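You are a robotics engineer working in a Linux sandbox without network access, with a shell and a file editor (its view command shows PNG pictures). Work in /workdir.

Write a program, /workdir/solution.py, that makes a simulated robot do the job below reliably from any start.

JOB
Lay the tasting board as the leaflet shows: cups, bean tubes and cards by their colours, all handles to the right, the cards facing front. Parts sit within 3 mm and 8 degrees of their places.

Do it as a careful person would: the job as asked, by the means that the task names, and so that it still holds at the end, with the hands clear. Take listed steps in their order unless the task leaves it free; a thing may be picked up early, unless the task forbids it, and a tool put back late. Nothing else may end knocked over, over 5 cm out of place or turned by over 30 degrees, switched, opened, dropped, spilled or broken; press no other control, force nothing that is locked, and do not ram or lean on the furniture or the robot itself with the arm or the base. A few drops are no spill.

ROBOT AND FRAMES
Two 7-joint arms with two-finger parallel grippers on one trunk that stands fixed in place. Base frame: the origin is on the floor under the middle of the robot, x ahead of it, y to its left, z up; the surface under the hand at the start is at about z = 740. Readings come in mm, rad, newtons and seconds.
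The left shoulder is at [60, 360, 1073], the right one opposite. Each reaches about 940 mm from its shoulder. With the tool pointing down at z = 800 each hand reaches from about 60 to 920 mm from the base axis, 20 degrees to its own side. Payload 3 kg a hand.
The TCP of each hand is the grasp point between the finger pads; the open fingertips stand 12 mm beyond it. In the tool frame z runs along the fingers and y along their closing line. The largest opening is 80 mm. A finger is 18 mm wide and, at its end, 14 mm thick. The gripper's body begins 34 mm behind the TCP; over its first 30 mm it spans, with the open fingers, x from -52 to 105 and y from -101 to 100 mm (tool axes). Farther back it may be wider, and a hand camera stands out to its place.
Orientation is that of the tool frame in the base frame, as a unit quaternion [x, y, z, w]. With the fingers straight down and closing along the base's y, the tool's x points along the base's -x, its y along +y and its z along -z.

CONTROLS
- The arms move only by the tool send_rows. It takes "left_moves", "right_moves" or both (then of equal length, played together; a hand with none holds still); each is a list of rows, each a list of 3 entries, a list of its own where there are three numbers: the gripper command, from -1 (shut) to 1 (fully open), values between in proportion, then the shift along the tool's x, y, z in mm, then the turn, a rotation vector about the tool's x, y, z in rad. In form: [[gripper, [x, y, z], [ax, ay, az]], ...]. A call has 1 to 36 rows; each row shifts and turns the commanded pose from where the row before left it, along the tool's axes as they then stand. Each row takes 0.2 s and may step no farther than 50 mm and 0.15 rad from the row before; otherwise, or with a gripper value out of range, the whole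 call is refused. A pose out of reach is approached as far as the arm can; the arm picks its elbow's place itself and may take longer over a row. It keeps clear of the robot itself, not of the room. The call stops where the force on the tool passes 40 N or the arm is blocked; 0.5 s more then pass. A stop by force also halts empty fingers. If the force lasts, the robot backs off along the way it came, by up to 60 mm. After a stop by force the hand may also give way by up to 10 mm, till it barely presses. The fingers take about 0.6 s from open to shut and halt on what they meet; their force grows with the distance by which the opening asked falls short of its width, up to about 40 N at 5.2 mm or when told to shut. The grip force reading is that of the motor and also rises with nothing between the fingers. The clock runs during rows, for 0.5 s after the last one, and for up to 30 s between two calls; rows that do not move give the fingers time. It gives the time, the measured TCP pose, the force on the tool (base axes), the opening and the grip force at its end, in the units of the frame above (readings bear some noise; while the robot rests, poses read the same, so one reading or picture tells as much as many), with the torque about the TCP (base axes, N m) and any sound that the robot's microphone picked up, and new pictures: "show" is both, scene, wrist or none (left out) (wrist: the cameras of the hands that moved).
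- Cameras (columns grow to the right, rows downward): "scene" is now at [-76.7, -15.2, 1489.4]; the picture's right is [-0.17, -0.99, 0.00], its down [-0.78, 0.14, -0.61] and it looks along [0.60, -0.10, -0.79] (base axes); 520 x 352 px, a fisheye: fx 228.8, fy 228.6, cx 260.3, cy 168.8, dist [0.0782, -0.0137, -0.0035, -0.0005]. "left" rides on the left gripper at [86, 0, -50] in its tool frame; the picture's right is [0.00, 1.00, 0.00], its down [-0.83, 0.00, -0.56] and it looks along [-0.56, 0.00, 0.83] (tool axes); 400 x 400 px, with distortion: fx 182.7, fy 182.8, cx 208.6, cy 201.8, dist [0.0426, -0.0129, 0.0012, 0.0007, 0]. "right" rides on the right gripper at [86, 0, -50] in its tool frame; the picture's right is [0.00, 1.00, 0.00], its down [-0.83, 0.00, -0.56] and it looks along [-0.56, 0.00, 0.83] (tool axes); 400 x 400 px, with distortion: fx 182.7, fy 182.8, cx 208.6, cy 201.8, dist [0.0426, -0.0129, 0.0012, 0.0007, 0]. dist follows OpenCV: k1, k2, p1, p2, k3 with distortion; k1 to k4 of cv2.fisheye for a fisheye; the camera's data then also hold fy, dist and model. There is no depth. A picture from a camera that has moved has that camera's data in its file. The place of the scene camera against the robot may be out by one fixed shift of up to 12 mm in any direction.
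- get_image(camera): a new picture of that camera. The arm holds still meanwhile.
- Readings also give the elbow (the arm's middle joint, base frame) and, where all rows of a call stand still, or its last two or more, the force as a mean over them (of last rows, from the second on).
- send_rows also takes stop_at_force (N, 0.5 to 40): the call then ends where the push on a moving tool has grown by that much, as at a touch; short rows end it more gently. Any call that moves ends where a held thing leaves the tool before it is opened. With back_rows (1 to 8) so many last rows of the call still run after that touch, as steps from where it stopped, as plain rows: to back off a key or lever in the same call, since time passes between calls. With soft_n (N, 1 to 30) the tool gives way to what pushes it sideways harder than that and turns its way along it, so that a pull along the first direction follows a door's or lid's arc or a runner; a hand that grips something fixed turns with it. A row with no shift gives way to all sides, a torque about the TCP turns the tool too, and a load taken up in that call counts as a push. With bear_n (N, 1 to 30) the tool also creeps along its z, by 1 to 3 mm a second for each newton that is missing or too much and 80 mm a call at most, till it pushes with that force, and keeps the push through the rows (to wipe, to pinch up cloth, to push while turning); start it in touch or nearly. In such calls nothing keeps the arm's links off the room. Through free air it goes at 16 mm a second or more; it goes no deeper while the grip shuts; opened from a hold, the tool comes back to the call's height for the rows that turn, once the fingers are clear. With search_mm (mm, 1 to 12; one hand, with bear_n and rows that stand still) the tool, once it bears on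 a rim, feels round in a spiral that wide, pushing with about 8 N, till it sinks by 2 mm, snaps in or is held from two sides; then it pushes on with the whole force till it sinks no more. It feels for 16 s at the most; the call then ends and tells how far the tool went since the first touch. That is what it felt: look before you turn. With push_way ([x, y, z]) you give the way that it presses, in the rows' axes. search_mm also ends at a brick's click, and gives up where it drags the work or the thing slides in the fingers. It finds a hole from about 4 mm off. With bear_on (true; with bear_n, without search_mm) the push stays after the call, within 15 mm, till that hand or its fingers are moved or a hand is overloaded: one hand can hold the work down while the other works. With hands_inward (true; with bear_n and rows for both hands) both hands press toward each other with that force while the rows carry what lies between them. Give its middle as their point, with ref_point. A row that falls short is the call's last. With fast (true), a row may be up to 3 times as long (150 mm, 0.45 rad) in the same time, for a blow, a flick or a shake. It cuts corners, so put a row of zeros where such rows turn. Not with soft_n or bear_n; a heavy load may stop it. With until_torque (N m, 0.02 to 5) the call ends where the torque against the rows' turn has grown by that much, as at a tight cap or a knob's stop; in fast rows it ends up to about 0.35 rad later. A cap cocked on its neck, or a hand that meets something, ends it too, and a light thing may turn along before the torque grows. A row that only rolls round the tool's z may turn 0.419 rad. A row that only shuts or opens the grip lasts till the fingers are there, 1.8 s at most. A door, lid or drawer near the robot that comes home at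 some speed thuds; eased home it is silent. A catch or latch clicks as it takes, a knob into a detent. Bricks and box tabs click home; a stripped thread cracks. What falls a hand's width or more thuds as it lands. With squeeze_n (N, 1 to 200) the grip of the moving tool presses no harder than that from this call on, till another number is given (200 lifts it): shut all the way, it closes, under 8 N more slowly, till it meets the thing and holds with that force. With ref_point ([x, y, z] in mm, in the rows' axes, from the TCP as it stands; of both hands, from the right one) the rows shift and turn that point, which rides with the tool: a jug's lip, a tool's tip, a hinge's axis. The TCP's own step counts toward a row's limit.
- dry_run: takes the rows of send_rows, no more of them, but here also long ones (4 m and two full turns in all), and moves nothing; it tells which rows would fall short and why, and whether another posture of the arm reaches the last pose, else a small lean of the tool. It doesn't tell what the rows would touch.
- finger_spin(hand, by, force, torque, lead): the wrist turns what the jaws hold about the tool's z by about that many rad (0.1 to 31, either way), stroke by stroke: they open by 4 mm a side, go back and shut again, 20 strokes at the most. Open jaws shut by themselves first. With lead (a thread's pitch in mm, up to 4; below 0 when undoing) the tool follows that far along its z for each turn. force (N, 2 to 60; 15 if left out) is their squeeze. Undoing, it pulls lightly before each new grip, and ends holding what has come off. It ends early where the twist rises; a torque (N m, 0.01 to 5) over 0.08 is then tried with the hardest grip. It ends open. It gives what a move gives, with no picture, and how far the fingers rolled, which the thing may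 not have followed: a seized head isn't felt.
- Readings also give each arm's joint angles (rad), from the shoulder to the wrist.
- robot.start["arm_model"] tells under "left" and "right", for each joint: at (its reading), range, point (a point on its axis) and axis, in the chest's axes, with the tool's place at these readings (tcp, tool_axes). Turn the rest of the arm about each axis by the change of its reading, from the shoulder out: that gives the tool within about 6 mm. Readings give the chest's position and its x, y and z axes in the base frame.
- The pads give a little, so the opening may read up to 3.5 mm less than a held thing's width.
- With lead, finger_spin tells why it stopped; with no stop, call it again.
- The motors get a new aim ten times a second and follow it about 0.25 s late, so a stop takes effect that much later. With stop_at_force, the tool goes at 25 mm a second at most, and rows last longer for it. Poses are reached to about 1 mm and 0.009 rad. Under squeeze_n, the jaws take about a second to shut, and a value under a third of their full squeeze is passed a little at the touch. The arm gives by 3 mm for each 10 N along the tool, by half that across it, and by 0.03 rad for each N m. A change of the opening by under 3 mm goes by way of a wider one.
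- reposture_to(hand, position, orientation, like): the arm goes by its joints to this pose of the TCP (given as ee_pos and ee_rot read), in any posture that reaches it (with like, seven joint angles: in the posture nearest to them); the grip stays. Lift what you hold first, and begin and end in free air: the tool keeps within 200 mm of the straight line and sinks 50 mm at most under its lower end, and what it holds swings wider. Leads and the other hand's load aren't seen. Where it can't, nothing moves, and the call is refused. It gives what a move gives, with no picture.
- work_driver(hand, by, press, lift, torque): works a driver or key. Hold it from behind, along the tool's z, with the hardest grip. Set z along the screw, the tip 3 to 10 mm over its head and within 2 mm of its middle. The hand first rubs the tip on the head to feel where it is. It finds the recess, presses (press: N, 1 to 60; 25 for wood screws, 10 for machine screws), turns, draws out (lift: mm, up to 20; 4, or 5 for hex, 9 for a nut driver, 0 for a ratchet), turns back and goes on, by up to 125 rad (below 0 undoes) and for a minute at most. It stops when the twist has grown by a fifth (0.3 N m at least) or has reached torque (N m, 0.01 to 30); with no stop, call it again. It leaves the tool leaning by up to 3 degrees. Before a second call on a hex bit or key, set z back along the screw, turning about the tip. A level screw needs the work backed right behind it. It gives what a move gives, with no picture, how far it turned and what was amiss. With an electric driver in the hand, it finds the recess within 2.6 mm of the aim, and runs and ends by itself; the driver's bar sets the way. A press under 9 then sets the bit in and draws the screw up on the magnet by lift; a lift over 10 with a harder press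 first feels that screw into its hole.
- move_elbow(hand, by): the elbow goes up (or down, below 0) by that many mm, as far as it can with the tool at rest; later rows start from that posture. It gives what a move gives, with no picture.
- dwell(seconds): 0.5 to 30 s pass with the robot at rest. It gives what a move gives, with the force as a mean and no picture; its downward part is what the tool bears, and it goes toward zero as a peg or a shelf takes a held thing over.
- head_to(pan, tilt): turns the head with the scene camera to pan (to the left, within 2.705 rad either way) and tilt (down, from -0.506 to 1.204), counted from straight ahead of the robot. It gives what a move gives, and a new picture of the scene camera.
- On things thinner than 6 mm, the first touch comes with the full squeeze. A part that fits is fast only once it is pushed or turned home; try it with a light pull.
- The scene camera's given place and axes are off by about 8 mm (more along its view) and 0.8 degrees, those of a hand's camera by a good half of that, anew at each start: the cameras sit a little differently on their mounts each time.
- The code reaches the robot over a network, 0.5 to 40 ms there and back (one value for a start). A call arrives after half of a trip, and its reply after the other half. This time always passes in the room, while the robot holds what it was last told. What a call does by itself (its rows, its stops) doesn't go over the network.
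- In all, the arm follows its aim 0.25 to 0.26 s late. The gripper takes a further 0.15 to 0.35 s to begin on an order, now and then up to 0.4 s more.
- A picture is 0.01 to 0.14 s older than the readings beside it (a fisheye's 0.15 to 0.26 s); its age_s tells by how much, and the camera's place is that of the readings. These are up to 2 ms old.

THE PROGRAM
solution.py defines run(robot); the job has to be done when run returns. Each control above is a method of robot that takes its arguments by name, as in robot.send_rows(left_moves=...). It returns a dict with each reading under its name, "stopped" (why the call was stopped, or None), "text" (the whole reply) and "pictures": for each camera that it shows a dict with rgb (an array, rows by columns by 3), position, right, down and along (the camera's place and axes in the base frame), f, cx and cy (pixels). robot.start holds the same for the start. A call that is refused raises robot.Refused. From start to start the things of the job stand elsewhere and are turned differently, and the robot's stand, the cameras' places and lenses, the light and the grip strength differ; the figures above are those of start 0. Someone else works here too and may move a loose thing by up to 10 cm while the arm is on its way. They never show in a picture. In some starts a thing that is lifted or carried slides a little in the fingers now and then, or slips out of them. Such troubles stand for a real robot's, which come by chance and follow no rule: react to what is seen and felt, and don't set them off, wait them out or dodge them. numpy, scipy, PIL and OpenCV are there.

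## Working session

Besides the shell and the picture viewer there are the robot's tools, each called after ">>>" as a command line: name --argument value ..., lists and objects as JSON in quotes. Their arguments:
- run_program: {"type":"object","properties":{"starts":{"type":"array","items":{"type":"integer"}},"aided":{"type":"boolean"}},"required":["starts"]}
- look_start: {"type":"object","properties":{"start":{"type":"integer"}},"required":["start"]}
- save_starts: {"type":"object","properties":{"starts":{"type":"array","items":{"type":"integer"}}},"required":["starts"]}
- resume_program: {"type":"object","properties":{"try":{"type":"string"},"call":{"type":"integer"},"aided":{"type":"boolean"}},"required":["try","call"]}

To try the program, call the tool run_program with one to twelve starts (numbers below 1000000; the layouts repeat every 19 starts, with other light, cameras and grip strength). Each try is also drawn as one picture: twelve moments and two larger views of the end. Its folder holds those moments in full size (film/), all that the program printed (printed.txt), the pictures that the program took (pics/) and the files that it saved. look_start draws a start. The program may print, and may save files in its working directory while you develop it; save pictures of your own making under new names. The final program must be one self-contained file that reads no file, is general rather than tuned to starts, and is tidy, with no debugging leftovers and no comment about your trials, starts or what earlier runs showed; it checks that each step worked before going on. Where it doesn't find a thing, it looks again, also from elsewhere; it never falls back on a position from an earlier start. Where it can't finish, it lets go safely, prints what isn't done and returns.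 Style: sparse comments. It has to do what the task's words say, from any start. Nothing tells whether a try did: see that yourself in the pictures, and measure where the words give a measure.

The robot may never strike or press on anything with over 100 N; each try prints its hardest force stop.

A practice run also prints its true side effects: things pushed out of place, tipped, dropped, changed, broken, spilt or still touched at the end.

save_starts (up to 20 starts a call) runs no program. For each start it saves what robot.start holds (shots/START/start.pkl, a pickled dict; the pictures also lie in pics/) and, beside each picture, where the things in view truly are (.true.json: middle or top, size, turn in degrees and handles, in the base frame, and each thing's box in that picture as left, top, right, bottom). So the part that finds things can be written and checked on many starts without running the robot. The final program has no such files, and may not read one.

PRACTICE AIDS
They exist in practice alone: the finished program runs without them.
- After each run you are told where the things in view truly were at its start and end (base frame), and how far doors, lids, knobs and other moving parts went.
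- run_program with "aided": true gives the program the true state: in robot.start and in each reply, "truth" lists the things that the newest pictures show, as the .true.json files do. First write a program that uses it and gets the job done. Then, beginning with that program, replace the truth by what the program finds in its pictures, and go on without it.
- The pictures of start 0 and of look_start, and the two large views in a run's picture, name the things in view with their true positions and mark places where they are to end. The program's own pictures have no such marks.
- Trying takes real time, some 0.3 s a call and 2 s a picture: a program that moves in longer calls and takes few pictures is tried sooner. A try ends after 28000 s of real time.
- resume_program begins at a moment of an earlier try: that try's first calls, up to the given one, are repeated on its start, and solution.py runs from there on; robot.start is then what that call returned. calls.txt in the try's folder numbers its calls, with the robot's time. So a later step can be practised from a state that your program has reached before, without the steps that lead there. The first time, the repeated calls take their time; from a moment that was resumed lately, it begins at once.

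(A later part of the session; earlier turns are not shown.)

```bash
cd /workdir && ls && wc -l src/* && cat mk.sh && cat src/a_head.py src/b_things.py
```

```text
dev.py
exp
lm.py
mk.sh
mont.py
o1.txt
o2.txt
old
pics
runs
shots
solution.py
src
start0
t_b.py
t_f.py
t_g.py
t_l.py
t_p.py
v
  113 src/a_head.py
   87 src/b_things.py
  171 src/c_arm.py
  200 src/d_view.py
  188 src/e_find.py
  151 src/f_scene.py
  225 src/g_plan.py
  350 src/h_job.py
 1485 total
#!/bin/bash
# mk.sh [extra files]: builds solution.py
cd /workdir && cat src/*.py "$@" > solution.py && python -c "import solution" && wc -l solution.py
"""Lays the tasting board in the leaflet's order: cards, tubes, glasses, sugar dish, cups, spoons.

Lengths are in mm, angles in degrees, poses are 4 x 4 matrices in the base frame.
The board's frame lies in the middle of its top, x to its right and y to its back.
"""
import itertools
from dataclasses import dataclass
from functools import cached_property

import cv2
import numpy as np
from scipy import ndimage
from scipy.optimize import least_squares
from scipy.spatial import cKDTree
from scipy.spatial.transform import Rotation


class Trouble(Exception):
    """A step did not work."""


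class BoardMoved(Trouble):
    """The board is no longer where it was."""


# ---------------------------------------------------------------- geometry

def norm(v):
    return np.linalg.norm(v, axis=-1)


def unit(v):
    return v / np.maximum(norm(v), 1e-9)[..., None]


def wrap(angle):
    return (angle + 180) % 360 - 180


def shift(x=0.0, y=0.0, z=0.0):
    v = np.stack(np.broadcast_arrays(x, y, z), -1)
    T = np.tile(np.eye(4), v.shape[:-1] + (1, 1))
    T[..., :3, 3] = v
    return T


def turn(x=0.0, y=0.0, z=0.0):
    v = np.stack(np.broadcast_arrays(x, y, z), -1)
    T = np.tile(np.eye(4), v.shape[:-1] + (1, 1))
    T[..., :3, :3] = Rotation.from_rotvec(v.reshape(-1, 3), degrees=True).as_matrix().reshape(v.shape + (3,))
    return T


def inv(T):
    return np.linalg.inv(T)


def apply(T, points):
    return points @ np.swapaxes(T[..., :3, :3], -1, -2) + T[..., None, :3, 3]


def rotvec(T):
    return Rotation.from_matrix(T[..., :3, :3]).as_rotvec(degrees=True)


def heading(T):
    return np.degrees(np.arctan2(T[..., 1, 0] - T[..., 0, 1], T[..., 0, 0] + T[..., 1, 1]))


def lean(T):
    return np.degrees(np.arccos(np.clip(T[..., 2, 2], -1, 1)))


def gap(A, B):
    return norm(A[..., :3, 3] - B[..., :3, 3])


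def grid(*axes):
    return np.stack(np.meshgrid(*axes, indexing="ij"), -1).reshape(-1, len(axes)).astype(float)


def spaced(lo, hi, step):
    return np.linspace(lo, hi, int(np.ceil(abs(hi - lo) / step)) + 1)


def ring(radius, z, count):
    a = (np.arange(count) + 0.5) * 2 * np.pi / count
    return np.c_[radius * np.cos(a), radius * np.sin(a), np.full(count, float(z))]


def maximise(value, spread, stages, count=160):
    """Cross-entropy search round zero; value(x, stage) rates many rows of parameters at once."""
    random = np.random.default_rng(0)
    size = len(spread)
    mean, cov = np.zeros(size), np.eye(size)
    for stage in stages:
        x = random.multivariate_normal(mean, cov + 1e-5 * np.eye(size), count, method="cholesky")
        x[0] = mean
        x *= np.greater(spread, 0)
        best = x[np.argsort(0.004 * (x * x).sum(1) - value(x * spread, stage))[:count // 10]]
        mean = np.average(best, 0, np.arange(len(best), 0, -1.0) ** 2)
        cov = 0.1 * cov + 0.9 * np.cov(best.T)
    return mean * spread


DOWN = turn(y=180)


def tool_pose(position, yaw=0.0, pitch=0.0):
    """Fingers down; a positive pitch points them away from the camera's side."""
    return shift(*position) @ turn(z=yaw) @ DOWN @ turn(y=-pitch)


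# ---------------------------------------------------------------- the board and its parts

TABLE_ABOUT = 740.0
BOARD_HALF = np.array([200.0, 105.0])
BOARD_THICK = 24.0
MAT_THICK = 8.0
REST_THICK = 16.0
COLUMNS = {"red": -136.0, "green": -28.0, "blue": 80.0}
ORDER = ("card", "tube", "glass", "dish", "cup", "spoon")
COLOURED = ("card", "tube", "cup")
SPINS_FREELY = ("tube", "glass", "dish")

# A part's frame lies at its foot with z up; x runs along a card or towards a handle, and a card faces -y.
SEATS = {"card": (0, 82, -14), "tube": (28, 30, -18), "glass": (-22, 30, -10),
         "dish": (84, -38, -10), "cup": (-6, -38, -10), "spoon": (0, -87, -2.5)}
HEIGHT = {"card": 62, "tube": 86, "glass": 72, "dish": 42, "cup": 52, "spoon": 5.5}
PROFILE = {"tube": ((0, 86), (11, 11)), "glass": ((0, 72), (19.5, 23.2)),
           "dish": ((0, 42), (21.5, 25)), "cup": ((0, 15, 32, 52), (17, 22, 25.5, 27.5))}
CUP_HANDLE = grid([30, 35, 40, 45], [-3.5, 3.5], spaced(24, 48, 6))


def radius(kind, z):
    return np.interp(z, *PROFILE[kind])


def surface(kind):
    if kind == "card":
        return grid(spaced(-30, 30, 6), [-1, 1], spaced(0, 62, 7))
    if kind == "spoon":
        return np.r_[grid(spaced(-20, 46, 6), [-3, 3], [1, 4]), ring(1, 5, 12) * [13, 8.5, 1] - [33, 0, 0], [[-33, 0, 0]]]
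    top = HEIGHT[kind]
    rings = [ring(radius(kind, z), z, int(radius(kind, z) * 0.9)) for z in spaced(0, top, 10)]
    rings += [ring(radius(kind, top) / 2, z, 6) for z in (0, top)]
    return np.concatenate(rings + [CUP_HANDLE] * (kind == "cup"))


SURFACE = {kind: surface(kind) for kind in ORDER}


def middle(kind):
    return shift(z=HEIGHT[kind] / 2)


def resting(kind, attitude):
    """The part's pose in that attitude, on a level surface and with its middle over the origin."""
    T = attitude @ inv(middle(kind))
    return shift(z=-apply(T, SURFACE[kind])[:, 2].min()) @ T


def fallen(kind):
    if kind == "card":
        return [resting(kind, turn(x=side)) for side in (-90, 90)]
    if kind == "spoon":
        return []
    taper = np.degrees(np.arctan2(radius(kind, HEIGHT[kind]) - radius(kind, 0), HEIGHT[kind]))
    return [resting(kind, turn(y=90 - taper) @ turn(z=spin)) for spin in ((-62, 62) if kind == "cup" else (0,))]


FALLEN = {kind: fallen(kind) for kind in ORDER}


@dataclass(eq=False)
class Part:
    kind: str
    colour: str = None
    pose: np.ndarray = None     # None while it is not known where the part is

    def __str__(self):
        return f"{self.colour} {self.kind}" if self.colour else self.kind

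    @property
    def paint(self):
        return "pale" if self.kind == "spoon" else self.colour

    def points(self):
        return apply(self.pose, SURFACE[self.kind])

    def centre(self):
        return (self.pose @ middle(self.kind))[:3, 3]


def deviation(kind, pose, wanted):
    """Distance and angle between two poses of a part."""
    error = inv(wanted @ middle(kind)) @ pose @ middle(kind)
    return norm(error[:3, 3]), lean(error) if kind in SPINS_FREELY else norm(rotvec(error))
```

```bash
cd /workdir && cat src/c_arm.py src/d_view.py
```

```text
# ---------------------------------------------------------------- arms

SIDE = {"left": 1, "right": -1}
CAMERA_AT = np.array([86.0, 0.0, -50.0])
CAMERA_AXIS = np.array([-0.5623, 0.0, 0.8269])
FULL_OPENING = 80.0

# Palm, rear box, camera, its stalk and the wrist, as boxes in the tool frame.
HAND_BOXES = np.array([[[-20, -102, -112], [20, 102, -35]], [[-53, -18, -86], [-20, 18, -46]],
                       [[74, -16, -86], [112, 16, -48]], [[20, -6, -100], [74, 6, -68]],
                       [[-70, -92, -165], [48, 48, -108]], [[-65, -65, -290], [65, 65, -165]]], float)


def box_skin(lo, hi, step):
    points = grid(*(spaced(a, b, step) for a, b in zip(lo, hi)))
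    return points[((points == lo) | (points == hi)).any(1)]


HAND_SKIN = np.concatenate([box_skin(*box, step) for box, step in zip(HAND_BOXES, (21, 21, 21, 32, 45, 65))])


def finger_skin(opening):
    half = opening / 2
    return np.concatenate([grid([-9, 9], [s * half, s * (half + thick)], [z])
                           for s in (-1, 1) for z, thick in ((12, 14.5), (-5, 20), (-23, 26))])


def box_distance(offset, half):
    return norm(np.maximum(np.abs(offset) - half, 0))


def clearance(tool, points, opening):
    """Least distance to the points from the hand's body, and from its fingers."""
    q = (points - tool[:3, 3]) @ tool[:3, :3]
    q = q[(np.abs(q[:, 0] - 22) < 115) & (np.abs(q[:, 1]) < 125) & (q[:, 2] < 35)]
    body = box_distance(q[:, None] - HAND_BOXES.mean(1), np.ptp(HAND_BOXES, axis=1) / 2)
    half = np.c_[np.full(len(q), 9.5), np.interp(q[:, 2], [-23, 12], [13, 7.3]), np.full(len(q), 23.5)]
    fingers = box_distance(np.c_[q[:, 0], np.abs(q[:, 1]) - opening / 2 - half[:, 1], q[:, 2] + 11.5], half)
    return body.min(initial=23), fingers.min(initial=23)


def wound(p):
    """Tool poses from rows of position, yaw and tilt."""
    x, y, z, yaw, roll, pitch = np.moveaxis(p, -1, 0)
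    return shift(x, y, z) @ turn(z=yaw) @ DOWN @ turn(roll, pitch)


def paced(line, step):
    """Tool poses along a line of unwound poses, one a row, with a soft start and end."""
    legs = np.diff(line, axis=0)
    rows = np.r_[0, np.cumsum(np.maximum(norm(legs[:, :3]) / step, (np.abs(legs[:, 3]) + norm(legs[:, 4:])) / 8))]
    for count in itertools.count(1):
        speeds = np.minimum(np.minimum(np.arange(count), np.arange(count)[::-1]) + 1, 3) / 3
        if speeds.sum() >= rows[-1]:
            at = np.cumsum(speeds) / speeds.sum() * rows[-1]
            return list(wound(np.stack([np.interp(at, rows, column) for column in line.T], 1)))


class Arm:
    def __init__(self, robot, name):
        self.robot, self.name, self.side = robot, name, SIDE[name]
        self.shoulder = np.add(robot.start["chest position"], robot.start["arm_model"][name]["point"][0])
        self.home = tool_pose((420, 490 * self.side, TABLE_ABOUT + 340))
        self.reply = robot.start
        self.aim = self.pose()
        self.opening = FULL_OPENING
        self.load = None            # the part in the fingers
        self.held = None            # its pose in the tool frame
        self.mount = np.eye(4)      # the camera's true pose in the frame of its given one
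        self.white = None           # the camera's colour cast

    def pose(self):
        T = shift(*self.reply[self.name + "_ee_pos"])
        T[:3, :3] = Rotation.from_quat(self.reply[self.name + "_ee_rot"]).as_matrix()
        return T

    def width(self):
        return self.reply[self.name + "_width"]

    def flange(self, tools):
        return tools[..., :3, 3] - 207 * tools[..., :3, 2] - self.shoulder

    def easiest_yaw(self, tools):
        flange = self.flange(tools)
        return np.degrees(np.arctan2(flange[..., 1], flange[..., 0])) - 45 * self.side

    def twist(self, tools):
        return wrap(heading(tools @ DOWN) - self.easiest_yaw(tools))

    def strain(self, tools):
        """A cost for each tool pose: 0 in easy reach, infinite where the arm cannot get."""
        flange, z = self.flange(tools), tools[..., :3, 2]
        reach = np.hypot(norm(np.cross(flange, z)) - 88, (flange * z).sum(-1))
        outward = (unit(flange[..., :2]) * z[..., :2]).sum(-1)
        excess = np.maximum([(reach - 665) / 42, (360 - norm(flange)) / 55, (outward - 0.6) / 0.22], 0)
        cost = (excess ** 2).sum(0) + np.maximum(np.abs(self.twist(tools)) / 35 - 3.4, 0) ** 2
        return np.where((excess > 1).any(0), np.inf, cost)

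    def unwound(self, start, end):
        """Two poses as rows of position, yaw and tilt, with the yaw counted the way the wrist can turn."""
        ends = np.array([start, end])
        yaw = self.easiest_yaw(ends) + self.twist(ends)
        if abs(wrap(yaw[1] - yaw[0])) < 25:
            yaw[1] = yaw[0] + wrap(yaw[1] - yaw[0])
        return np.c_[ends[:, :3, 3], yaw, rotvec(inv(turn(z=yaw) @ DOWN) @ ends)[:, :2]]

    def rows(self, poses):
        grip = float(np.clip(self.opening / 40 - 1, -1, 1))
        steps = inv(np.array([self.aim] + poses[:-1])) @ np.array(poses)
        return {self.name + "_moves": [[grip, s[:3, 3].tolist(), np.radians(rotvec(s)).tolist()] for s in steps]}

    def can_reach(self, *tools):
        """Asks the robot whether the hand could go through these poses from where it is."""
        lines = (self.unwound(a, b) for a, b in zip((self.aim,) + tools, tools))
        poses = [T for line in lines for T in wound(np.linspace(*line, 4)[1:])]
        try:
            return "would fall short" not in self.robot.dry_run(**self.rows(poses))["text"]
        except self.robot.Refused:
            return False

    def follow(self, poses, **options):
        """Runs through the poses, one a row; returns why it was stopped, if it was."""
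        for first in range(0, len(poses), 36):
            chunk = poses[first:first + 36]
            self.reply = self.robot.send_rows(**self.rows(chunk), **options)
            why = self.reply["stopped"] or ("out of reach" if "out of reach" in self.reply["text"] else None)
            self.aim = self.pose() if why else chunk[-1]
            if why:
                return why
        return None

    def run(self, poses):
        why = self.follow(poses + poses[-1:])
        if why:
            raise Trouble(f"the {self.name} arm stopped: {why}")

    def move(self, goal, step=44.0):
        self.run(paced(self.unwound(self.aim, goal), step))

    def set_fingers(self, opening):
        self.opening = opening
        self.follow([self.aim] * 3)

    def settle(self, target, tolerance=0.5):
        """Trims the aim sideways until the measured place is the target's."""
        for _ in range(4):
            error = target[:2, 3] - self.pose()[:2, 3]
            if norm(error) < tolerance:
                return
            self.follow([shift(*np.clip(0.7 * error, -3, 3)) @ self.aim])

    def feel_down(self, height, force=4.0, step=4.0):
        """Lowers the hand to that height or till it touches; returns why it was stopped, if it was."""
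        drops = spaced(0, max(self.aim[2, 3] - height, 0.1), step)[1:]
        return self.follow(list(shift(z=-drops) @ self.aim), stop_at_force=force)

    def viewpoint(self, target, height, yaw=0.0, pitch=-20.0):
        """A tool pose in reach whose camera looks at the target from that height."""
        T = tool_pose((0, 0, 0), yaw, pitch)
        axis = T[:3, :3] @ CAMERA_AXIS
        T[:3, 3] = target + axis * height / axis[2] - T[:3, :3] @ CAMERA_AT
        for _ in range(60):
            if self.strain(T) < 0.5:
                break
            T[:2, 3] += 12 * unit(self.shoulder[:2] + (450, 0) - T[:2, 3])
        return T

    def look(self):
        return View(self.robot.get_image(camera=self.name)["pictures"][self.name], self)


# ---------------------------------------------------------------- pictures

def blur(image, sigma):
    return cv2.GaussianBlur(image, (0, 0), sigma)


def disc(radius):
    return cv2.getStructuringElement(cv2.MORPH_ELLIPSE, (2 * round(radius) + 1,) * 2)


def sample(image, uv, method=cv2.INTER_LINEAR):
    count = uv.size // 2
    flat = np.zeros((count // 1024 + 1, 1024, 2), np.float32)
    flat.reshape(-1, 2)[:count] = uv.reshape(-1, 2)
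    values = cv2.remap(image, flat, None, method, borderMode=cv2.BORDER_REPLICATE)
    return values.reshape(-1, *image.shape[2:])[:count].reshape(uv.shape[:-1] + image.shape[2:])


def chroma(rgb):
    """Redness and blueness, whatever the brightness."""
    ln = np.log(rgb + 4)
    return ln[..., ::2] - ln[..., 1:2]


class View:
    """A hand camera's picture; it follows the arm's current estimate of the camera's mount."""

    def __init__(self, picture, arm):
        self.arm, self.tool, self.width = arm, arm.pose(), arm.width()
        self.rgb = picture["rgb"].astype(np.float32)
        self.given = shift(*picture["position"])
        self.given[:3, :3] = np.stack([picture["right"], picture["down"], picture["along"]], 1)
        self.optics = [float(v) for v in (picture["f"], picture["fy"], picture["cx"] - 0.5, picture["cy"] - 0.5,
                                          *picture["dist"][:4])]
        self.mask_fingers()

    @property
    def camera(self):
        return self.given @ self.arm.mount

    def lens(self, x, y, z):
        fx, fy, cx, cy, k1, k2, p1, p2 = self.optics
        z = np.maximum(z, 0.01)
        x, y = x / z, y / z
        r2 = np.minimum(x * x + y * y, 3)
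        gain = 1 + r2 * (k1 + k2 * r2) + 2 * p1 * np.clip(y, -2, 2) + 2 * p2 * np.clip(x, -2, 2)
        return np.stack([(x * gain + p2 * r2) * fx + cx, (y * gain + p1 * r2) * fy + cy], -1)

    def project(self, points):
        camera = self.camera
        return self.lens(*np.moveaxis((points - camera[:3, 3]) @ camera[:3, :3], -1, 0))

    def mask_fingers(self):
        inner = self.width / 2
        solids = [grid([-20, 20], [-100, 100], [-34])]
        for side in (-1, 1):
            solids.append(grid([-9.5, 9.5], [side * (inner - 1), side * (inner + 15)], [-7, 12]))
            solids.append(np.r_[grid([-10, 10], [side * (inner + 6), side * (inner + 16)], [-4]),
                                grid([-11, 11], [side * (inner + 8), side * (inner + 27)], [-20, -36])])
        hand = np.zeros(self.rgb.shape[:2], np.uint8)
        for solid in solids:
            cv2.fillConvexPoly(hand, cv2.convexHull(self.project(apply(self.tool, solid)).round().astype(np.int32)), 1)
        hand = cv2.dilate(hand, disc(12 if self.arm.white is None else 2))
        self.free = np.pad(1 - hand[3:-3, 3:-3], 3)

    def sees(self, uv):
        return sample(self.free, uv, cv2.INTER_NEAREST) > 0

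    @cached_property
    def ridges(self):
        """Edges as doubled-angle vectors of even strength, sharp and in two degrees of blur."""
        ln = np.log(self.rgb + 12)
        layers = np.dstack([blur(ln.mean(2), 0.8), blur(ln[..., ::2] - ln[..., 1:2], 1.1)])
        gx, gy = cv2.Scharr(layers, -1, 1, 0), cv2.Scharr(layers, -1, 0, 1)
        field = np.dstack([(gx * gx - gy * gy).sum(2), 2 * (gx * gy).sum(2)])
        energy = norm(field)
        field *= (self.free / (blur(cv2.dilate(energy, np.ones((5, 5))), 1) + 9 * np.percentile(energy, 25)))[..., None]
        field -= blur(field, 4)
        return field * 1.4, blur(field, 1.0) * 2.0, blur(field, 1.8) * 3.2

    @cached_property
    def paint(self):
        a, b = np.moveaxis(chroma(blur(self.rgb, 0.6)) - self.arm.white, -1, 0).astype(np.float32)
        excess = {"red": np.minimum(a - 0.15, a + 1.5 * b - 0.08), "green": np.minimum(-a - 0.04, -b - 0.3 * a - 0.02),
                  "blue": np.minimum(b, 0.5 * b - a) - 0.09, "brown": 2 * np.minimum(-b - 0.6 * a - 0.08, a - 0.1),
                  "pale": 2.5 * (0.2 - np.maximum(np.abs(a), np.abs(b)))}
        return {colour: np.clip(value / 0.2, 0, 1) for colour, value in excess.items()}

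    def near_paint(self, colour):
        return np.minimum(8 * blur(self.paint[colour], 8), 1)

    def glitter(self):
        return np.minimum(np.sqrt(np.abs(cv2.cornerMinEigenVal(blur(np.log(self.rgb.mean(2) + 12), 0.8), 11))) * 10, 1) ** 2

    def brightest(self):
        light = blur(self.rgb.mean(2), 1.5)
        return (light > 0.72 * np.percentile(light, 85)).astype(np.float32)


def overlay(views, layer, points):
    """The mean of a layer over the views that see each point, and how many do."""
    total = count = 0
    for view in views:
        uv = view.project(points)
        seen = view.sees(uv)
        total, count = total + (sample(layer(view), uv) * seen if seen.any() else 0.0 * seen), count + seen
    return total / np.maximum(count, 1), count


# ---------------------------------------------------------------- the board's pose and the cameras' mounts

CELL = 4.0
FLOOR_PLAN = grid(np.arange(0, 1200, CELL), np.arange(-1000, 1000, CELL), [0]).reshape(300, 500, 3)


def cells(points):
    """Indices into a map of the floor plan."""
    return tuple(np.clip((points[..., k] - FLOOR_PLAN[0, 0, k]) / CELL + 0.5, 0, FLOOR_PLAN.shape[k] - 1).astype(int) for k in (0, 1))


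def board_edges():
    """Rows of point, outward normal and the colour contrast that falls across the edge."""
    contrast = {"red": (1, -0.5, -0.5), "green": (-1, 1, 0), "blue": (-1, 0, 1)}
    rows = []
    for s in (-1, 1):
        for colour, x in COLUMNS.items():
            rows += [(x + t, -68 + 4 * s, 0.3, 0, s, 0, *contrast[colour]) for t in spaced(-42, 42, 8)]
            rows += [(x + 46 * s, -68 + t, 0.3, s, 0, 0, *contrast[colour]) for t in (-1.2, 0, 1.2)]
            rows += [(x + t, 82 + 8.3 * s, 0.3, 0, s, 0, 0.2, 0.6, -0.8) for t in spaced(-26, 26, 9)]
            rows += [(x + 31.3 * s, 82 + t, 0.3, s, 0, 0, 0.2, 0.6, -0.8) for t in (-5.5, 5.5)]
        rows += [(t, 105 * s, 0, 0, s, 0, -0.33, -0.33, -0.33) for t in spaced(-190, 190, 10)]
        rows += [(200 * s, t, 0, s, 0, 0, -0.33, -0.33, -0.33) for t in spaced(-95, 95, 10)]
    return np.array(rows, float)


BOARD_EDGES = board_edges()


def guess_board(views, height):
    """The reddest rectangle of the board's size, but for a half turn, and how much it stands out."""
    redness, count = overlay(views, lambda v: np.clip(chroma(v.rgb)[..., 0] - np.median(chroma(v.rgb)[..., 0]), -0.3, 0.3),
                             FLOOR_PLAN + (0, 0, height))
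    window = grid(*[np.arange(-64, 65) * CELL] * 2, [0]).reshape(129, 129, 3)
    best = 0, None
    for yaw in range(0, 180, 3):
        outside = (np.abs(apply(turn(z=-yaw), window)[..., :2]) - BOARD_HALF).max(-1)
        inner, rim = (outside < 0) & (outside > -50), (outside >= 0) & (outside < 28)
        response = cv2.filter2D(redness, -1, inner / inner.sum() - rim / rim.sum())
        if response.max() > best[0]:
            best = response.max(), shift(*FLOOR_PLAN.reshape(-1, 3)[response.argmax(), :2], height) @ turn(z=yaw)
    return best[::-1]


def match_board(view, board, reach):
    points, normals = apply(board, BOARD_EDGES[:, :3]), BOARD_EDGES[:, 3:6] @ board[:3, :3].T
    uv = view.project(points)
    along = unit(view.project(points + np.cross([0, 0, 0.5], normals)) - uv)
    across = along[:, ::-1] * [1, -1]
    across *= np.sign(((view.project(points + normals / 2) - uv) * across).sum(1, keepdims=True))
    s = np.arange(-reach - 2, reach + 2.01, 0.25)
    line = uv[:, None] + across[:, None] * s[:, None]
    profile = sum(sample(view.rgb, line + along[:, None] * k, cv2.INTER_CUBIC) for k in (-0.7, 0, 0.7)) / 3
    fall = -4 * ndimage.gaussian_filter1d((profile * BOARD_EDGES[:, None, 6:]).sum(-1), 3, axis=1, order=1)
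    best = fall[:, 8:-8].argmax(1) + 8
    left, peak, right = (fall[np.arange(len(best)), best + k] for k in (-1, 0, 1))
    offset = s[best] + 0.125 * np.clip((left - right) / (left - 2 * peak + right - 1e-9), -1, 1)
    is_outline = BOARD_EDGES[:, 2] == 0
    usable = view.sees(uv) & (~is_outline | (((view.camera[:3, 3] - points) * normals).sum(1) < -5))
    found = usable & (peak > 3) & (peak >= np.maximum(left, right))
    return found, (uv + across * offset[:, None])[found], across[found], usable.sum()


def fit_board(views, board, arms=(), reaches=(10, 7, 5, 3, 2)):
    """Refines the board's pose, and the mounts of the given arms; also returns the share of edges that fit."""
    for reach in reaches:
        matches = [match_board(view, board, reach) for view in views]
        mounts = [arm.mount for arm in arms]

        def place(x):
            for arm, mount, change in zip(arms, mounts, x[4:].reshape(-1, 6)):
                arm.mount = mount @ shift(*change[:3]) @ turn(*change[3:])
            return board @ shift(x[0], x[1], x[3] if arms else 0) @ turn(z=x[2])

        def residuals(x):
            points = apply(place(x), BOARD_EDGES[:, :3])
            errors = [((view.project(points[found]) - at) * across).sum(1)
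                      for view, (found, at, across, _) in zip(views, matches)]
            return np.concatenate(errors + [0.02 * x])

        fit = least_squares(residuals, np.zeros(4 + 6 * len(arms)), loss="cauchy", f_scale=max(reach / 5, 0.5), max_nfev=25)
        board = place(fit.x)
    return board, (np.abs(fit.fun[:-len(fit.x)]) < 0.8).sum() / max(sum(m[3] for m in matches), 30)


def colour_cast(views, board):
    wood = apply(board, grid(spaced(-180, 180, 6), [-8, -4, 0, 60], [0]))
    colours = [sample(view.rgb, uv)[view.sees(uv)] for view in views for uv in [view.project(wood)]]
    return np.median(chroma(np.concatenate(colours)), 0) - (0.30, -0.16)
```

```bash
cd /workdir && cat src/e_find.py src/f_scene.py
```

```text
# ---------------------------------------------------------------- edge models of the parts

# An edge shows against the background only, also on a near face, or from any side. A patch tests the paint of a face.
OUTLINE, CREASE, CLEAR, PATCH = range(4)


def mesh_edges(rings, modes, painted, step):
    """Rows of middle, vector, left and right face normal, mode, left and right paint for a stack of rings."""
    rings = np.asarray(rings, float)
    around, up = np.roll(rings, -1, 1) - rings, np.diff(rings, axis=0)
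    normals = unit(np.cross(around[:-1] + around[1:], up))
    rows = []

    def add(start, vector, stride, *rest):
        count = max(round(norm(vector) / stride), 1)
        rows.extend(np.hstack([start + vector * (k + 0.5) / count, vector / count, *rest]) for k in range(count))

    for i, j in np.ndindex(normals.shape[:2]):
        if normals[i, j - 1] @ normals[i, j] < 0.9999:
            add(rings[i, j], up[i, j], 1.5 * step, normals[i, j - 1], normals[i, j], OUTLINE, painted[i], painted[i])
        if i:
            add(rings[i, j], around[i, j], step, normals[i, j], normals[i - 1, j], modes[i], painted[i], painted[i - 1])
    return np.array(rows)


def lathe(profile, step, squash=1.0, x=0.0):
    """The profile lists radius, height, the ring's mode and whether the band above it is painted."""
    profile = [(1, profile[0][1], OUTLINE, 0)] + profile + [(1, profile[-1][1], OUTLINE, 0)]
    count = int(np.clip(2 * np.pi * max(p[0] for p in profile) / step, 8, 36))
    rings = [ring(r / np.cos(np.pi / count) ** 0.7, z, count) * [1, squash, 1] + [x, 0, 0] for r, z, _, _ in profile]
    return mesh_edges(rings, [p[2] for p in profile], [p[3] for p in profile], step)


def rod(path, paint, step):
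    """The path lists x, z, half the width and half the thickness."""
    path = np.array(path, float)
    ways = unit(np.gradient(path[:, :2], axis=0))
    c, s, _ = ring(1, 0, 6 if step > 8 else 10).T
    rings = [np.c_[x + dz * t * c, w * s, z - dx * t * c] for (x, z, w, t), (dx, dz) in zip(path, ways)]
    return mesh_edges(rings, [OUTLINE] * len(path), [paint] * len(path), step)


def patches(points, vector, normal, painted):
    return np.array([[*p, *vector, *normal, *normal, PATCH, painted, 0] for p in points])


def frame(half, low, high, y):
    return [(-half, y, low), (-half, y, high), (half, y, high), (half, y, low)]


def edge_model(kind, step):
    if kind == "card":
        rings = [frame(1, 30, 32, -1), frame(25.6, 23.4, 56.85, -1), frame(30, 0, 62, -1), frame(30, 0, 62, 1), frame(1, 30, 32, 1)]
        label = grid([-18, 0, 18], [0], [30, 40, 52])
        pieces = [mesh_edges(rings, [OUTLINE, CREASE, OUTLINE, OUTLINE], [0, 1, 1, 1], step),
                  patches(label, (0, 0, 12), (0, -1, -0.35), 0), patches(label, (0, 0, 12), (0, 1, -0.35), 1)]
    elif kind == "tube":
        pieces = [lathe([(11.4, 0, OUTLINE, 0), (10.85, 46, CREASE, 1), (10.85, 74.85, CREASE, 0), (9.4, 85.85, CREASE, 0)], step)]
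    elif kind == "glass":
        pieces = [lathe([(19.6, 0, CLEAR, 0), (23.5, 72.5, CLEAR, 0)], step)]
    elif kind == "dish":
        pieces = [lathe([(21.35, 0, OUTLINE, 0), (23.15, 20, OUTLINE, 0), (25.25, 42.1, CREASE, 0), (21.8, 42.1, CREASE, 0)], step)]
    elif kind == "cup":
        a = np.radians(spaced(-115, 115, 6 * step))
        pieces = [lathe([(16.5, 0, OUTLINE, 1), (20.3, 15, OUTLINE, 1), (24.2, 32, OUTLINE, 1), (28.5, 51.15, OUTLINE, 1),
                         (24.65, 52.15, CREASE, 0)], step),
                  rod(np.c_[32 + 8.8 * np.cos(a), 36 + 9.6 * np.sin(a), np.full((len(a), 2), (3.15, 3.6))], 1, step)]
    else:
        pieces = [lathe([(8.2, 1.2, OUTLINE, 0), (13.65, 5.65, CREASE, 0)], step, 0.66, -32.5),
                  rod([(-19, 2.6, 2.4, 1), (38, 2.2, 4.15, 1), (46, 2.2, 2.85, 1), (47, 2.2, 0.3, 0.3)], 0, step),
                  patches(grid([-33, 0, 15, 28, 40], [0], [3]), (0, 6, 0), (0, 0, 1), 1)]
    return np.concatenate(pieces).astype(np.float32)


FINE = {kind: edge_model(kind, 4) for kind in ORDER}
COARSE = {kind: edge_model(kind, 7 if kind == "spoon" else 12) for kind in ORDER}
TYPICAL_SCORE = {"card": 0.6, "tube": 0.52, "glass": 0.38, "dish": 0.21, "cup": 0.64, "spoon": 0.32}
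CLEAR_MATCH, FAIR_MATCH, FAINT_MATCH = 0.8, 0.58, 0.38    # as shares of the typical score

# The leaflet leans back from its lower edge; its outline and its dark picture of the laid board mark it.
LEAFLET_LEAN = turn(x=-30)
LEAFLET_EDGES = np.concatenate([
    mesh_edges(apply(LEAFLET_LEAN @ shift(x), np.array([frame(1, low + 20, low + 22, 0), frame(half, low, high, 0),
                                                       frame(half + 1, low - 1, high + 1, 0)])), [OUTLINE, CREASE], [0, 0], 12)
    for x, half, low, high in ((0, 210, 0, 297), (134.5, 60.5, 13, 76), (0, 67.5, 93, 181))]).astype(np.float32)
LEAFLET_SURFACE = apply(LEAFLET_LEAN, grid(spaced(-212, 212, 12), [0], spaced(0, 300, 12)))


# ---------------------------------------------------------------- finding parts in pictures

def evidence(view, edges, colour, poses, level):
    """For each pose, the support that the view gives to its edges, and their length in pixels."""
    M = (inv(view.camera) @ poses).astype(np.float32)
    eye = -np.einsum("nij,ni->nj", M[:, :3, :3], M[:, :3, 3])
    left, right = (eye @ n.T > (n * edges[:, :3]).sum(1) for n in (edges[:, 6:9], edges[:, 9:12]))
    i, j = np.nonzero((left ^ right) | (left & (edges[:, 12] != OUTLINE)) | (edges[:, 12] == CLEAR))
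    M, rows = M[i, :3], edges[j]
    points = np.einsum("nij,nj->in", M[:, :, :3], rows[:, :3]) + M[:, :, 3].T
    uv = view.lens(*points)
    along = 8 * (view.lens(*(points + np.einsum("nij,nj->in", M[:, :, :3], rows[:, 3:6]) / 8)) - uv)
    length = np.hypot(*along.T) + 1e-6
    c, s = along.T / length
    doubled = c * c - s * s, 2 * c * s
    ridge = sample(view.ridges[level], uv)
    support, penalty = -ridge[:, 0] * doubled[0] - ridge[:, 1] * doubled[1], 0
    length *= view.sees(uv)
    is_patch = rows[:, 12] == PATCH
    if colour:
        aside = np.c_[s, -c] * (1.2 + 0.5 * level)
        one, other = (sample(view.paint[colour], at) for at in (uv + aside, uv - aside))
        if colour in COLUMNS:
            support = 0.6 * (support + (rows[:, 13] * left[i, j] - rows[:, 14] * right[i, j]) * (one - other))
        penalty = np.bincount(i, 0.5 * is_patch * length * np.abs((one + other) / 2 - rows[:, 13]), len(poses))

    def balanced(weights):
        """A sum in which the prevailing direction counts less, so that straight lines alone match badly."""
        total, u, v = (np.bincount(i, weights * ~is_patch * k, len(poses)) for k in (1, *doubled))
        return total - 0.75 * np.hypot(u, v)

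    return balanced(support * length) - penalty, balanced(length)


def score(edges, colour, poses, views, level=0):
    support, length = np.sum([evidence(view, edges, colour, poses, level) for view in views], 0)
    return support / (length + 40)


def refine(edges, colour, pose, views, pivot, spread, levels=(2, 2, 1, 1, 1, 0, 0, 0, 0), count=160):
    """The best pose nearby, and its score; the spread gives the shifts and turns to try along the pivot's axes."""
    def nudged(x):
        return pivot @ shift(*x.T[:3]) @ turn(*x.T[3:]) @ inv(pivot) @ pose

    pose = nudged(maximise(lambda x, level: score(edges, colour, nudged(x), views, level), spread, levels, count))
    return pose, score(edges, colour, pose[None], views)[0]


def fit(part, pose, views, spread, pivot=None, hidden=-9.0, **options):
    """Refines a pose of the part, by default about its middle and along the base's axes; also returns the match."""
    if pivot is None:
        pivot = shift(*(pose @ middle(part.kind))[:3, 3])
    edges = FINE[part.kind]
    pose, value = refine(edges[edges[:, 2] > hidden], part.paint, pose, views, pivot, spread, **options)
    return pose, value / TYPICAL_SCORE[part.kind]


def best_views(views, centre, count, size=35):
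    """The nearest views that show most of a ball round the centre."""
    ball = centre + size * np.r_[ring(1, 0, 8), np.eye(3)[2:], np.zeros((1, 3))]
    shares = [view.sees(view.project(ball)).mean() for view in views]
    merits = [share ** 2 / norm(view.camera[:3, 3] - centre) for view, share in zip(views, shares)]
    return [views[i] for i in np.argsort(merits)[::-1][:count] if shares[i] >= 0.5 and merits[i] > 1 / 1100]


def sweep(edges, colour, attitudes, spots, views, keep, level):
    """The most promising poses, well apart, among all attitudes at all spots."""
    found, values = [], []
    tiles = np.unique(spots[:, :2] // 64, axis=0, return_inverse=True)[1].ravel()
    for tile in range(tiles.max(initial=-1) + 1):
        here = spots[tiles == tile]
        near = best_views(views, here.mean(0) + (0, 0, 20), 5, 50)
        if len(near) < 2:
            continue
        poses = (shift(*here.T)[:, None] @ attitudes).reshape(-1, 4, 4)
        for some, share in ((near[:2], 12), (near, 8)):
            value = score(edges, colour, poses, some, level)
            order = np.argsort(-value)[:len(poses) // share + 12]
            poses, value = poses[order], value[order]
        found += list(poses)
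        values += list(value)
    kept = []
    for T in (found[i] for i in np.argsort(values)[::-1]):
        if len(kept) == keep:
            break
        if all(gap(T, other) > 14 or (T[:3, :3] * other[:3, :3]).sum() < 2.5 for other in kept):
            kept.append(T)
    return kept


def find_leaflet(views, behind):
    """The leaflet's pose, looked for round the given one, and its score."""
    tries = behind @ shift(*grid(spaced(-200, 200, 5), spaced(-70, 130, 4)).T)
    tries = (tries[:, None] @ turn(z=spaced(-15, 15, 3))).reshape(-1, 4, 4)
    near = best_views(views, behind[:3, 3] + (30, 0, 50), 6, 120)
    value = np.concatenate([score(LEAFLET_EDGES[::4], None, some, near[:3], 2) for some in np.array_split(tries, 10)])
    return max((refine(LEAFLET_EDGES, None, T, near, T, (4, 4, 2, 0, 0, 1.5)) for T in tries[np.argsort(-value)[:6]]),
               key=lambda result: result[1])


# ---------------------------------------------------------------- what is known of the table

def attitudes(kind, has_fallen):
    if kind == "spoon":
        return turn(z=np.arange(0, 360, 4)) @ shift(32.5)
    step = 12 if has_fallen else {"card": 15, "cup": 60}.get(kind, 360)
    return np.concatenate([turn(z=np.arange(0, 360, step)) @ T for T in (FALLEN[kind] if has_fallen else [np.eye(4)])])


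def spin_spread(kind, pose, degrees):
    return 0 if kind in SPINS_FREELY and lean(pose) < 5 else degrees


class Scene:
    def __init__(self):
        self.board = None
        self.parts = [Part(kind, colour) for kind in COLOURED for colour in COLUMNS]
        self.parts += [Part("dish")] + [Part(kind) for kind in ("glass", "spoon") for _ in COLUMNS]
        self.fixtures = np.zeros((0, 3))                    # points on the leaflet and the cloth
        self.inside = np.zeros(FLOOR_PLAN.shape[:2])        # distance from the table's edge
        self.bare = np.zeros(FLOOR_PLAN.shape[:2], bool)
        self.open = np.zeros(FLOOR_PLAN.shape[:2], bool)    # where a part can be

    @property
    def table(self):
        return TABLE_ABOUT if self.board is None else self.board[2, 3] - BOARD_THICK

    def over_board(self, points, margin=0.0):
        local = (points - self.board[:3, 3]) @ self.board[:3, :3]
        return (np.abs(local[..., :2]) < BOARD_HALF + margin).all(-1)

    def seat(self, kind, column):
        x, y, z = SEATS[kind]
        return self.board @ shift(COLUMNS[column] + x, y, z)

    def known(self, without=None):
        return [part for part in self.parts if part.pose is not None and part is not without]

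    def obstacles(self, without=None):
        return np.concatenate([self.fixtures] + [part.points() for part in self.known(without)])

    def move_board(self, pose):
        for part in self.known():
            if self.over_board(part.centre()):
                part.pose = pose @ inv(self.board) @ part.pose
        self.board = pose

    def map_table(self, views, leaflet):
        plane = FLOOR_PLAN + (0, 0, self.table)
        self.bare = ndimage.binary_opening(overlay(views, View.brightest, plane)[0] > 0.6, disc(2))
        top = np.zeros(self.bare.shape, np.uint8)
        wide = ndimage.binary_opening(self.bare, disc(7)) | self.over_board(plane, 60)
        cv2.fillConvexPoly(top, cv2.convexHull(cv2.findNonZero(wide.astype(np.uint8))), 1)
        self.inside = CELL * ndimage.distance_transform_edt(top)

        # The cloth is the room that looks green from every side, above a wide green patch.
        def green(view):
            return cv2.dilate(view.paint["green"], disc(2))

        cloth = ndimage.binary_opening(overlay(views, green, plane)[0] > 0.7, disc(12))
        room = (plane[::2, ::2][cloth[::2, ::2]][:, None] + np.outer(spaced(8, 112, 13), [0, 0, 1])).reshape(-1, 3)
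        self.fixtures = np.r_[room[overlay(views, green, room)[0] > 0.85], apply(leaflet, LEAFLET_SURFACE)]
        x, y, _ = np.moveaxis(apply(inv(leaflet), plane), -1, 0)
        self.open = (self.inside > 10) & ~ndimage.binary_erosion(cloth, disc(4)) & ~((np.abs(x) < 205) & (y > 0))

    def hidden(self, kind, pose):
        """How much of the part's foot may be out of sight in a holder or a seat."""
        if kind == "spoon" or lean(pose) > 30:
            return -9.0
        if self.over_board(pose[:3, 3]):
            return max(self.board[2, 3] - pose[2, 3] - 3, -9.0)
        return 14.0 if kind in ("card", "tube") else -9.0

    def measure(self, part, pose, views):
        """The pose near a rough one that several views agree on, and its match."""
        kind, hidden = part.kind, self.hidden(part.kind, pose)
        views = best_views(views, (pose @ middle(kind))[:3, 3], 6)
        if len(views) < 3:
            return pose, 0.0
        spin = spin_spread(kind, pose, 6)
        pose, match = fit(part, pose, views, (3, 3, 2, 0, 0, spin), hidden=hidden, levels=(2, 1, 1, 1, 0), count=100)
        if match < 0.6 * FAINT_MATCH:
            return pose, match
        centre = shift(*(pose @ middle(kind))[:3, 3])
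        variants = np.array([pose, centre @ turn(z=180) @ inv(centre) @ pose])
        if kind == "cup":
            variants = (variants[:, None] @ turn(z=np.arange(0, 360, 5))).reshape(-1, 4, 4)
        pose = variants[score(FINE[kind], part.paint, variants, views, 1).argmax()]
        pose, match = fit(part, pose, views, (1.2, 1.2, 1.2, 0, 0, spin / 2), hidden=hidden, levels=(1, 0, 0, 0), count=100)
        if match > FAINT_MATCH:
            spread = (4, 4, 4, 0 if kind == "spoon" else 9, 9, 0 if kind in SPINS_FREELY else 4)
            tilted, better = fit(part, pose, views, spread, pose @ middle(kind), hidden, levels=(2, 2, 2, 1, 1, 1, 0, 0, 0))
            if better > 1.15 * match and lean(inv(pose) @ tilted) > 9:
                return tilted, better
        return pose, match

    def spots(self, part, views, region, turned):
        """Points on the ground where the pictures hint at such a part."""
        region = region & self.open
        for other in self.known():
            if other.kind in PROFILE:
                region = region & (norm(FLOOR_PLAN[..., :2] - other.centre()[:2]) > radius(other.kind, 30) + 4)
        flat, on_board = FLOOR_PLAN + (0, 0, self.table), self.over_board(FLOOR_PLAN)
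        covered = region & ~on_board & ndimage.binary_dilation(~self.bare, disc(3))
        rests = (MAT_THICK, REST_THICK) if part.kind == "spoon" else (MAT_THICK,)
        spots = [flat[region & ~on_board], flat[region & on_board] + (0, 0, BOARD_THICK)]
        spots = np.concatenate(spots + [flat[covered] + (0, 0, rest) for rest in rests])
        stands = lean(turned[0]) < 30
        if part.kind == "spoon":
            hint, count = overlay(views, View.glitter, spots + (0, 0, 4))
        elif part.colour or (part.kind == "dish" and stands):
            hint, count = overlay(views, lambda view: view.near_paint(part.colour or "brown"),
                                  spots + (turned[0] @ middle(part.kind))[:3, 3] * (0, 0, 1))
        else:
            hint, count = overlay(views, lambda view: np.ones_like(view.free), spots)
        seats = np.array([self.seat(kind, column)[:3, 3] for kind in ORDER[:5] for column in COLUMNS])
        return np.r_[spots[(hint > 0.5) & (count > 2)], seats[region[cells(seats)] & stands]]

    def search(self, part, views, region, wanted):
        """Poses where such a part seems to be, with their matches, best first."""
        found = []
        for has_fallen in (False, True)[:1 + len(FALLEN[part.kind])]:
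            turned = attitudes(part.kind, has_fallen)
            edges = COARSE[part.kind]
            edges = edges[edges[:, 2] > (14 if part.kind in ("card", "tube") and not has_fallen else -9)]
            rough = sweep(edges, part.paint, turned, self.spots(part, views, region, turned), views,
                          (12 if part.kind == "spoon" else 4) * (1 + wanted), 1 if part.kind == "spoon" else 2)
            results, found = found + [self.measure(part, pose, views) for pose in rough], []
            for pose, match in sorted(results, key=lambda result: -result[1]):
                rivals = self.known() + [Part(part.kind, pose=other) for other, _ in found]
                if match > FAINT_MATCH and not any(collide(Part(part.kind, pose=pose), other) for other in rivals):
                    found.append((pose, match))
            if sum(match > CLEAR_MATCH for _, match in found) >= wanted:
                break
        return found


def depth_inside(part, points):
    x, y, z = apply(inv(part.pose), points).T
    if part.kind in PROFILE:
        return np.minimum(radius(part.kind, z) - np.hypot(x, y), np.minimum(z, HEIGHT[part.kind] - z)).max()
    return 8 - cKDTree(part.points()).query(points)[0].min() if part.kind == "spoon" else 0.0


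def collide(a, b):
    """Whether two parts would fill the same room."""
    if norm(a.centre() - b.centre()) > 100:
        return False
    return norm(a.centre() - b.centre()) < 15 or max(depth_inside(a, b.points()), depth_inside(b, a.points())) > 5
```

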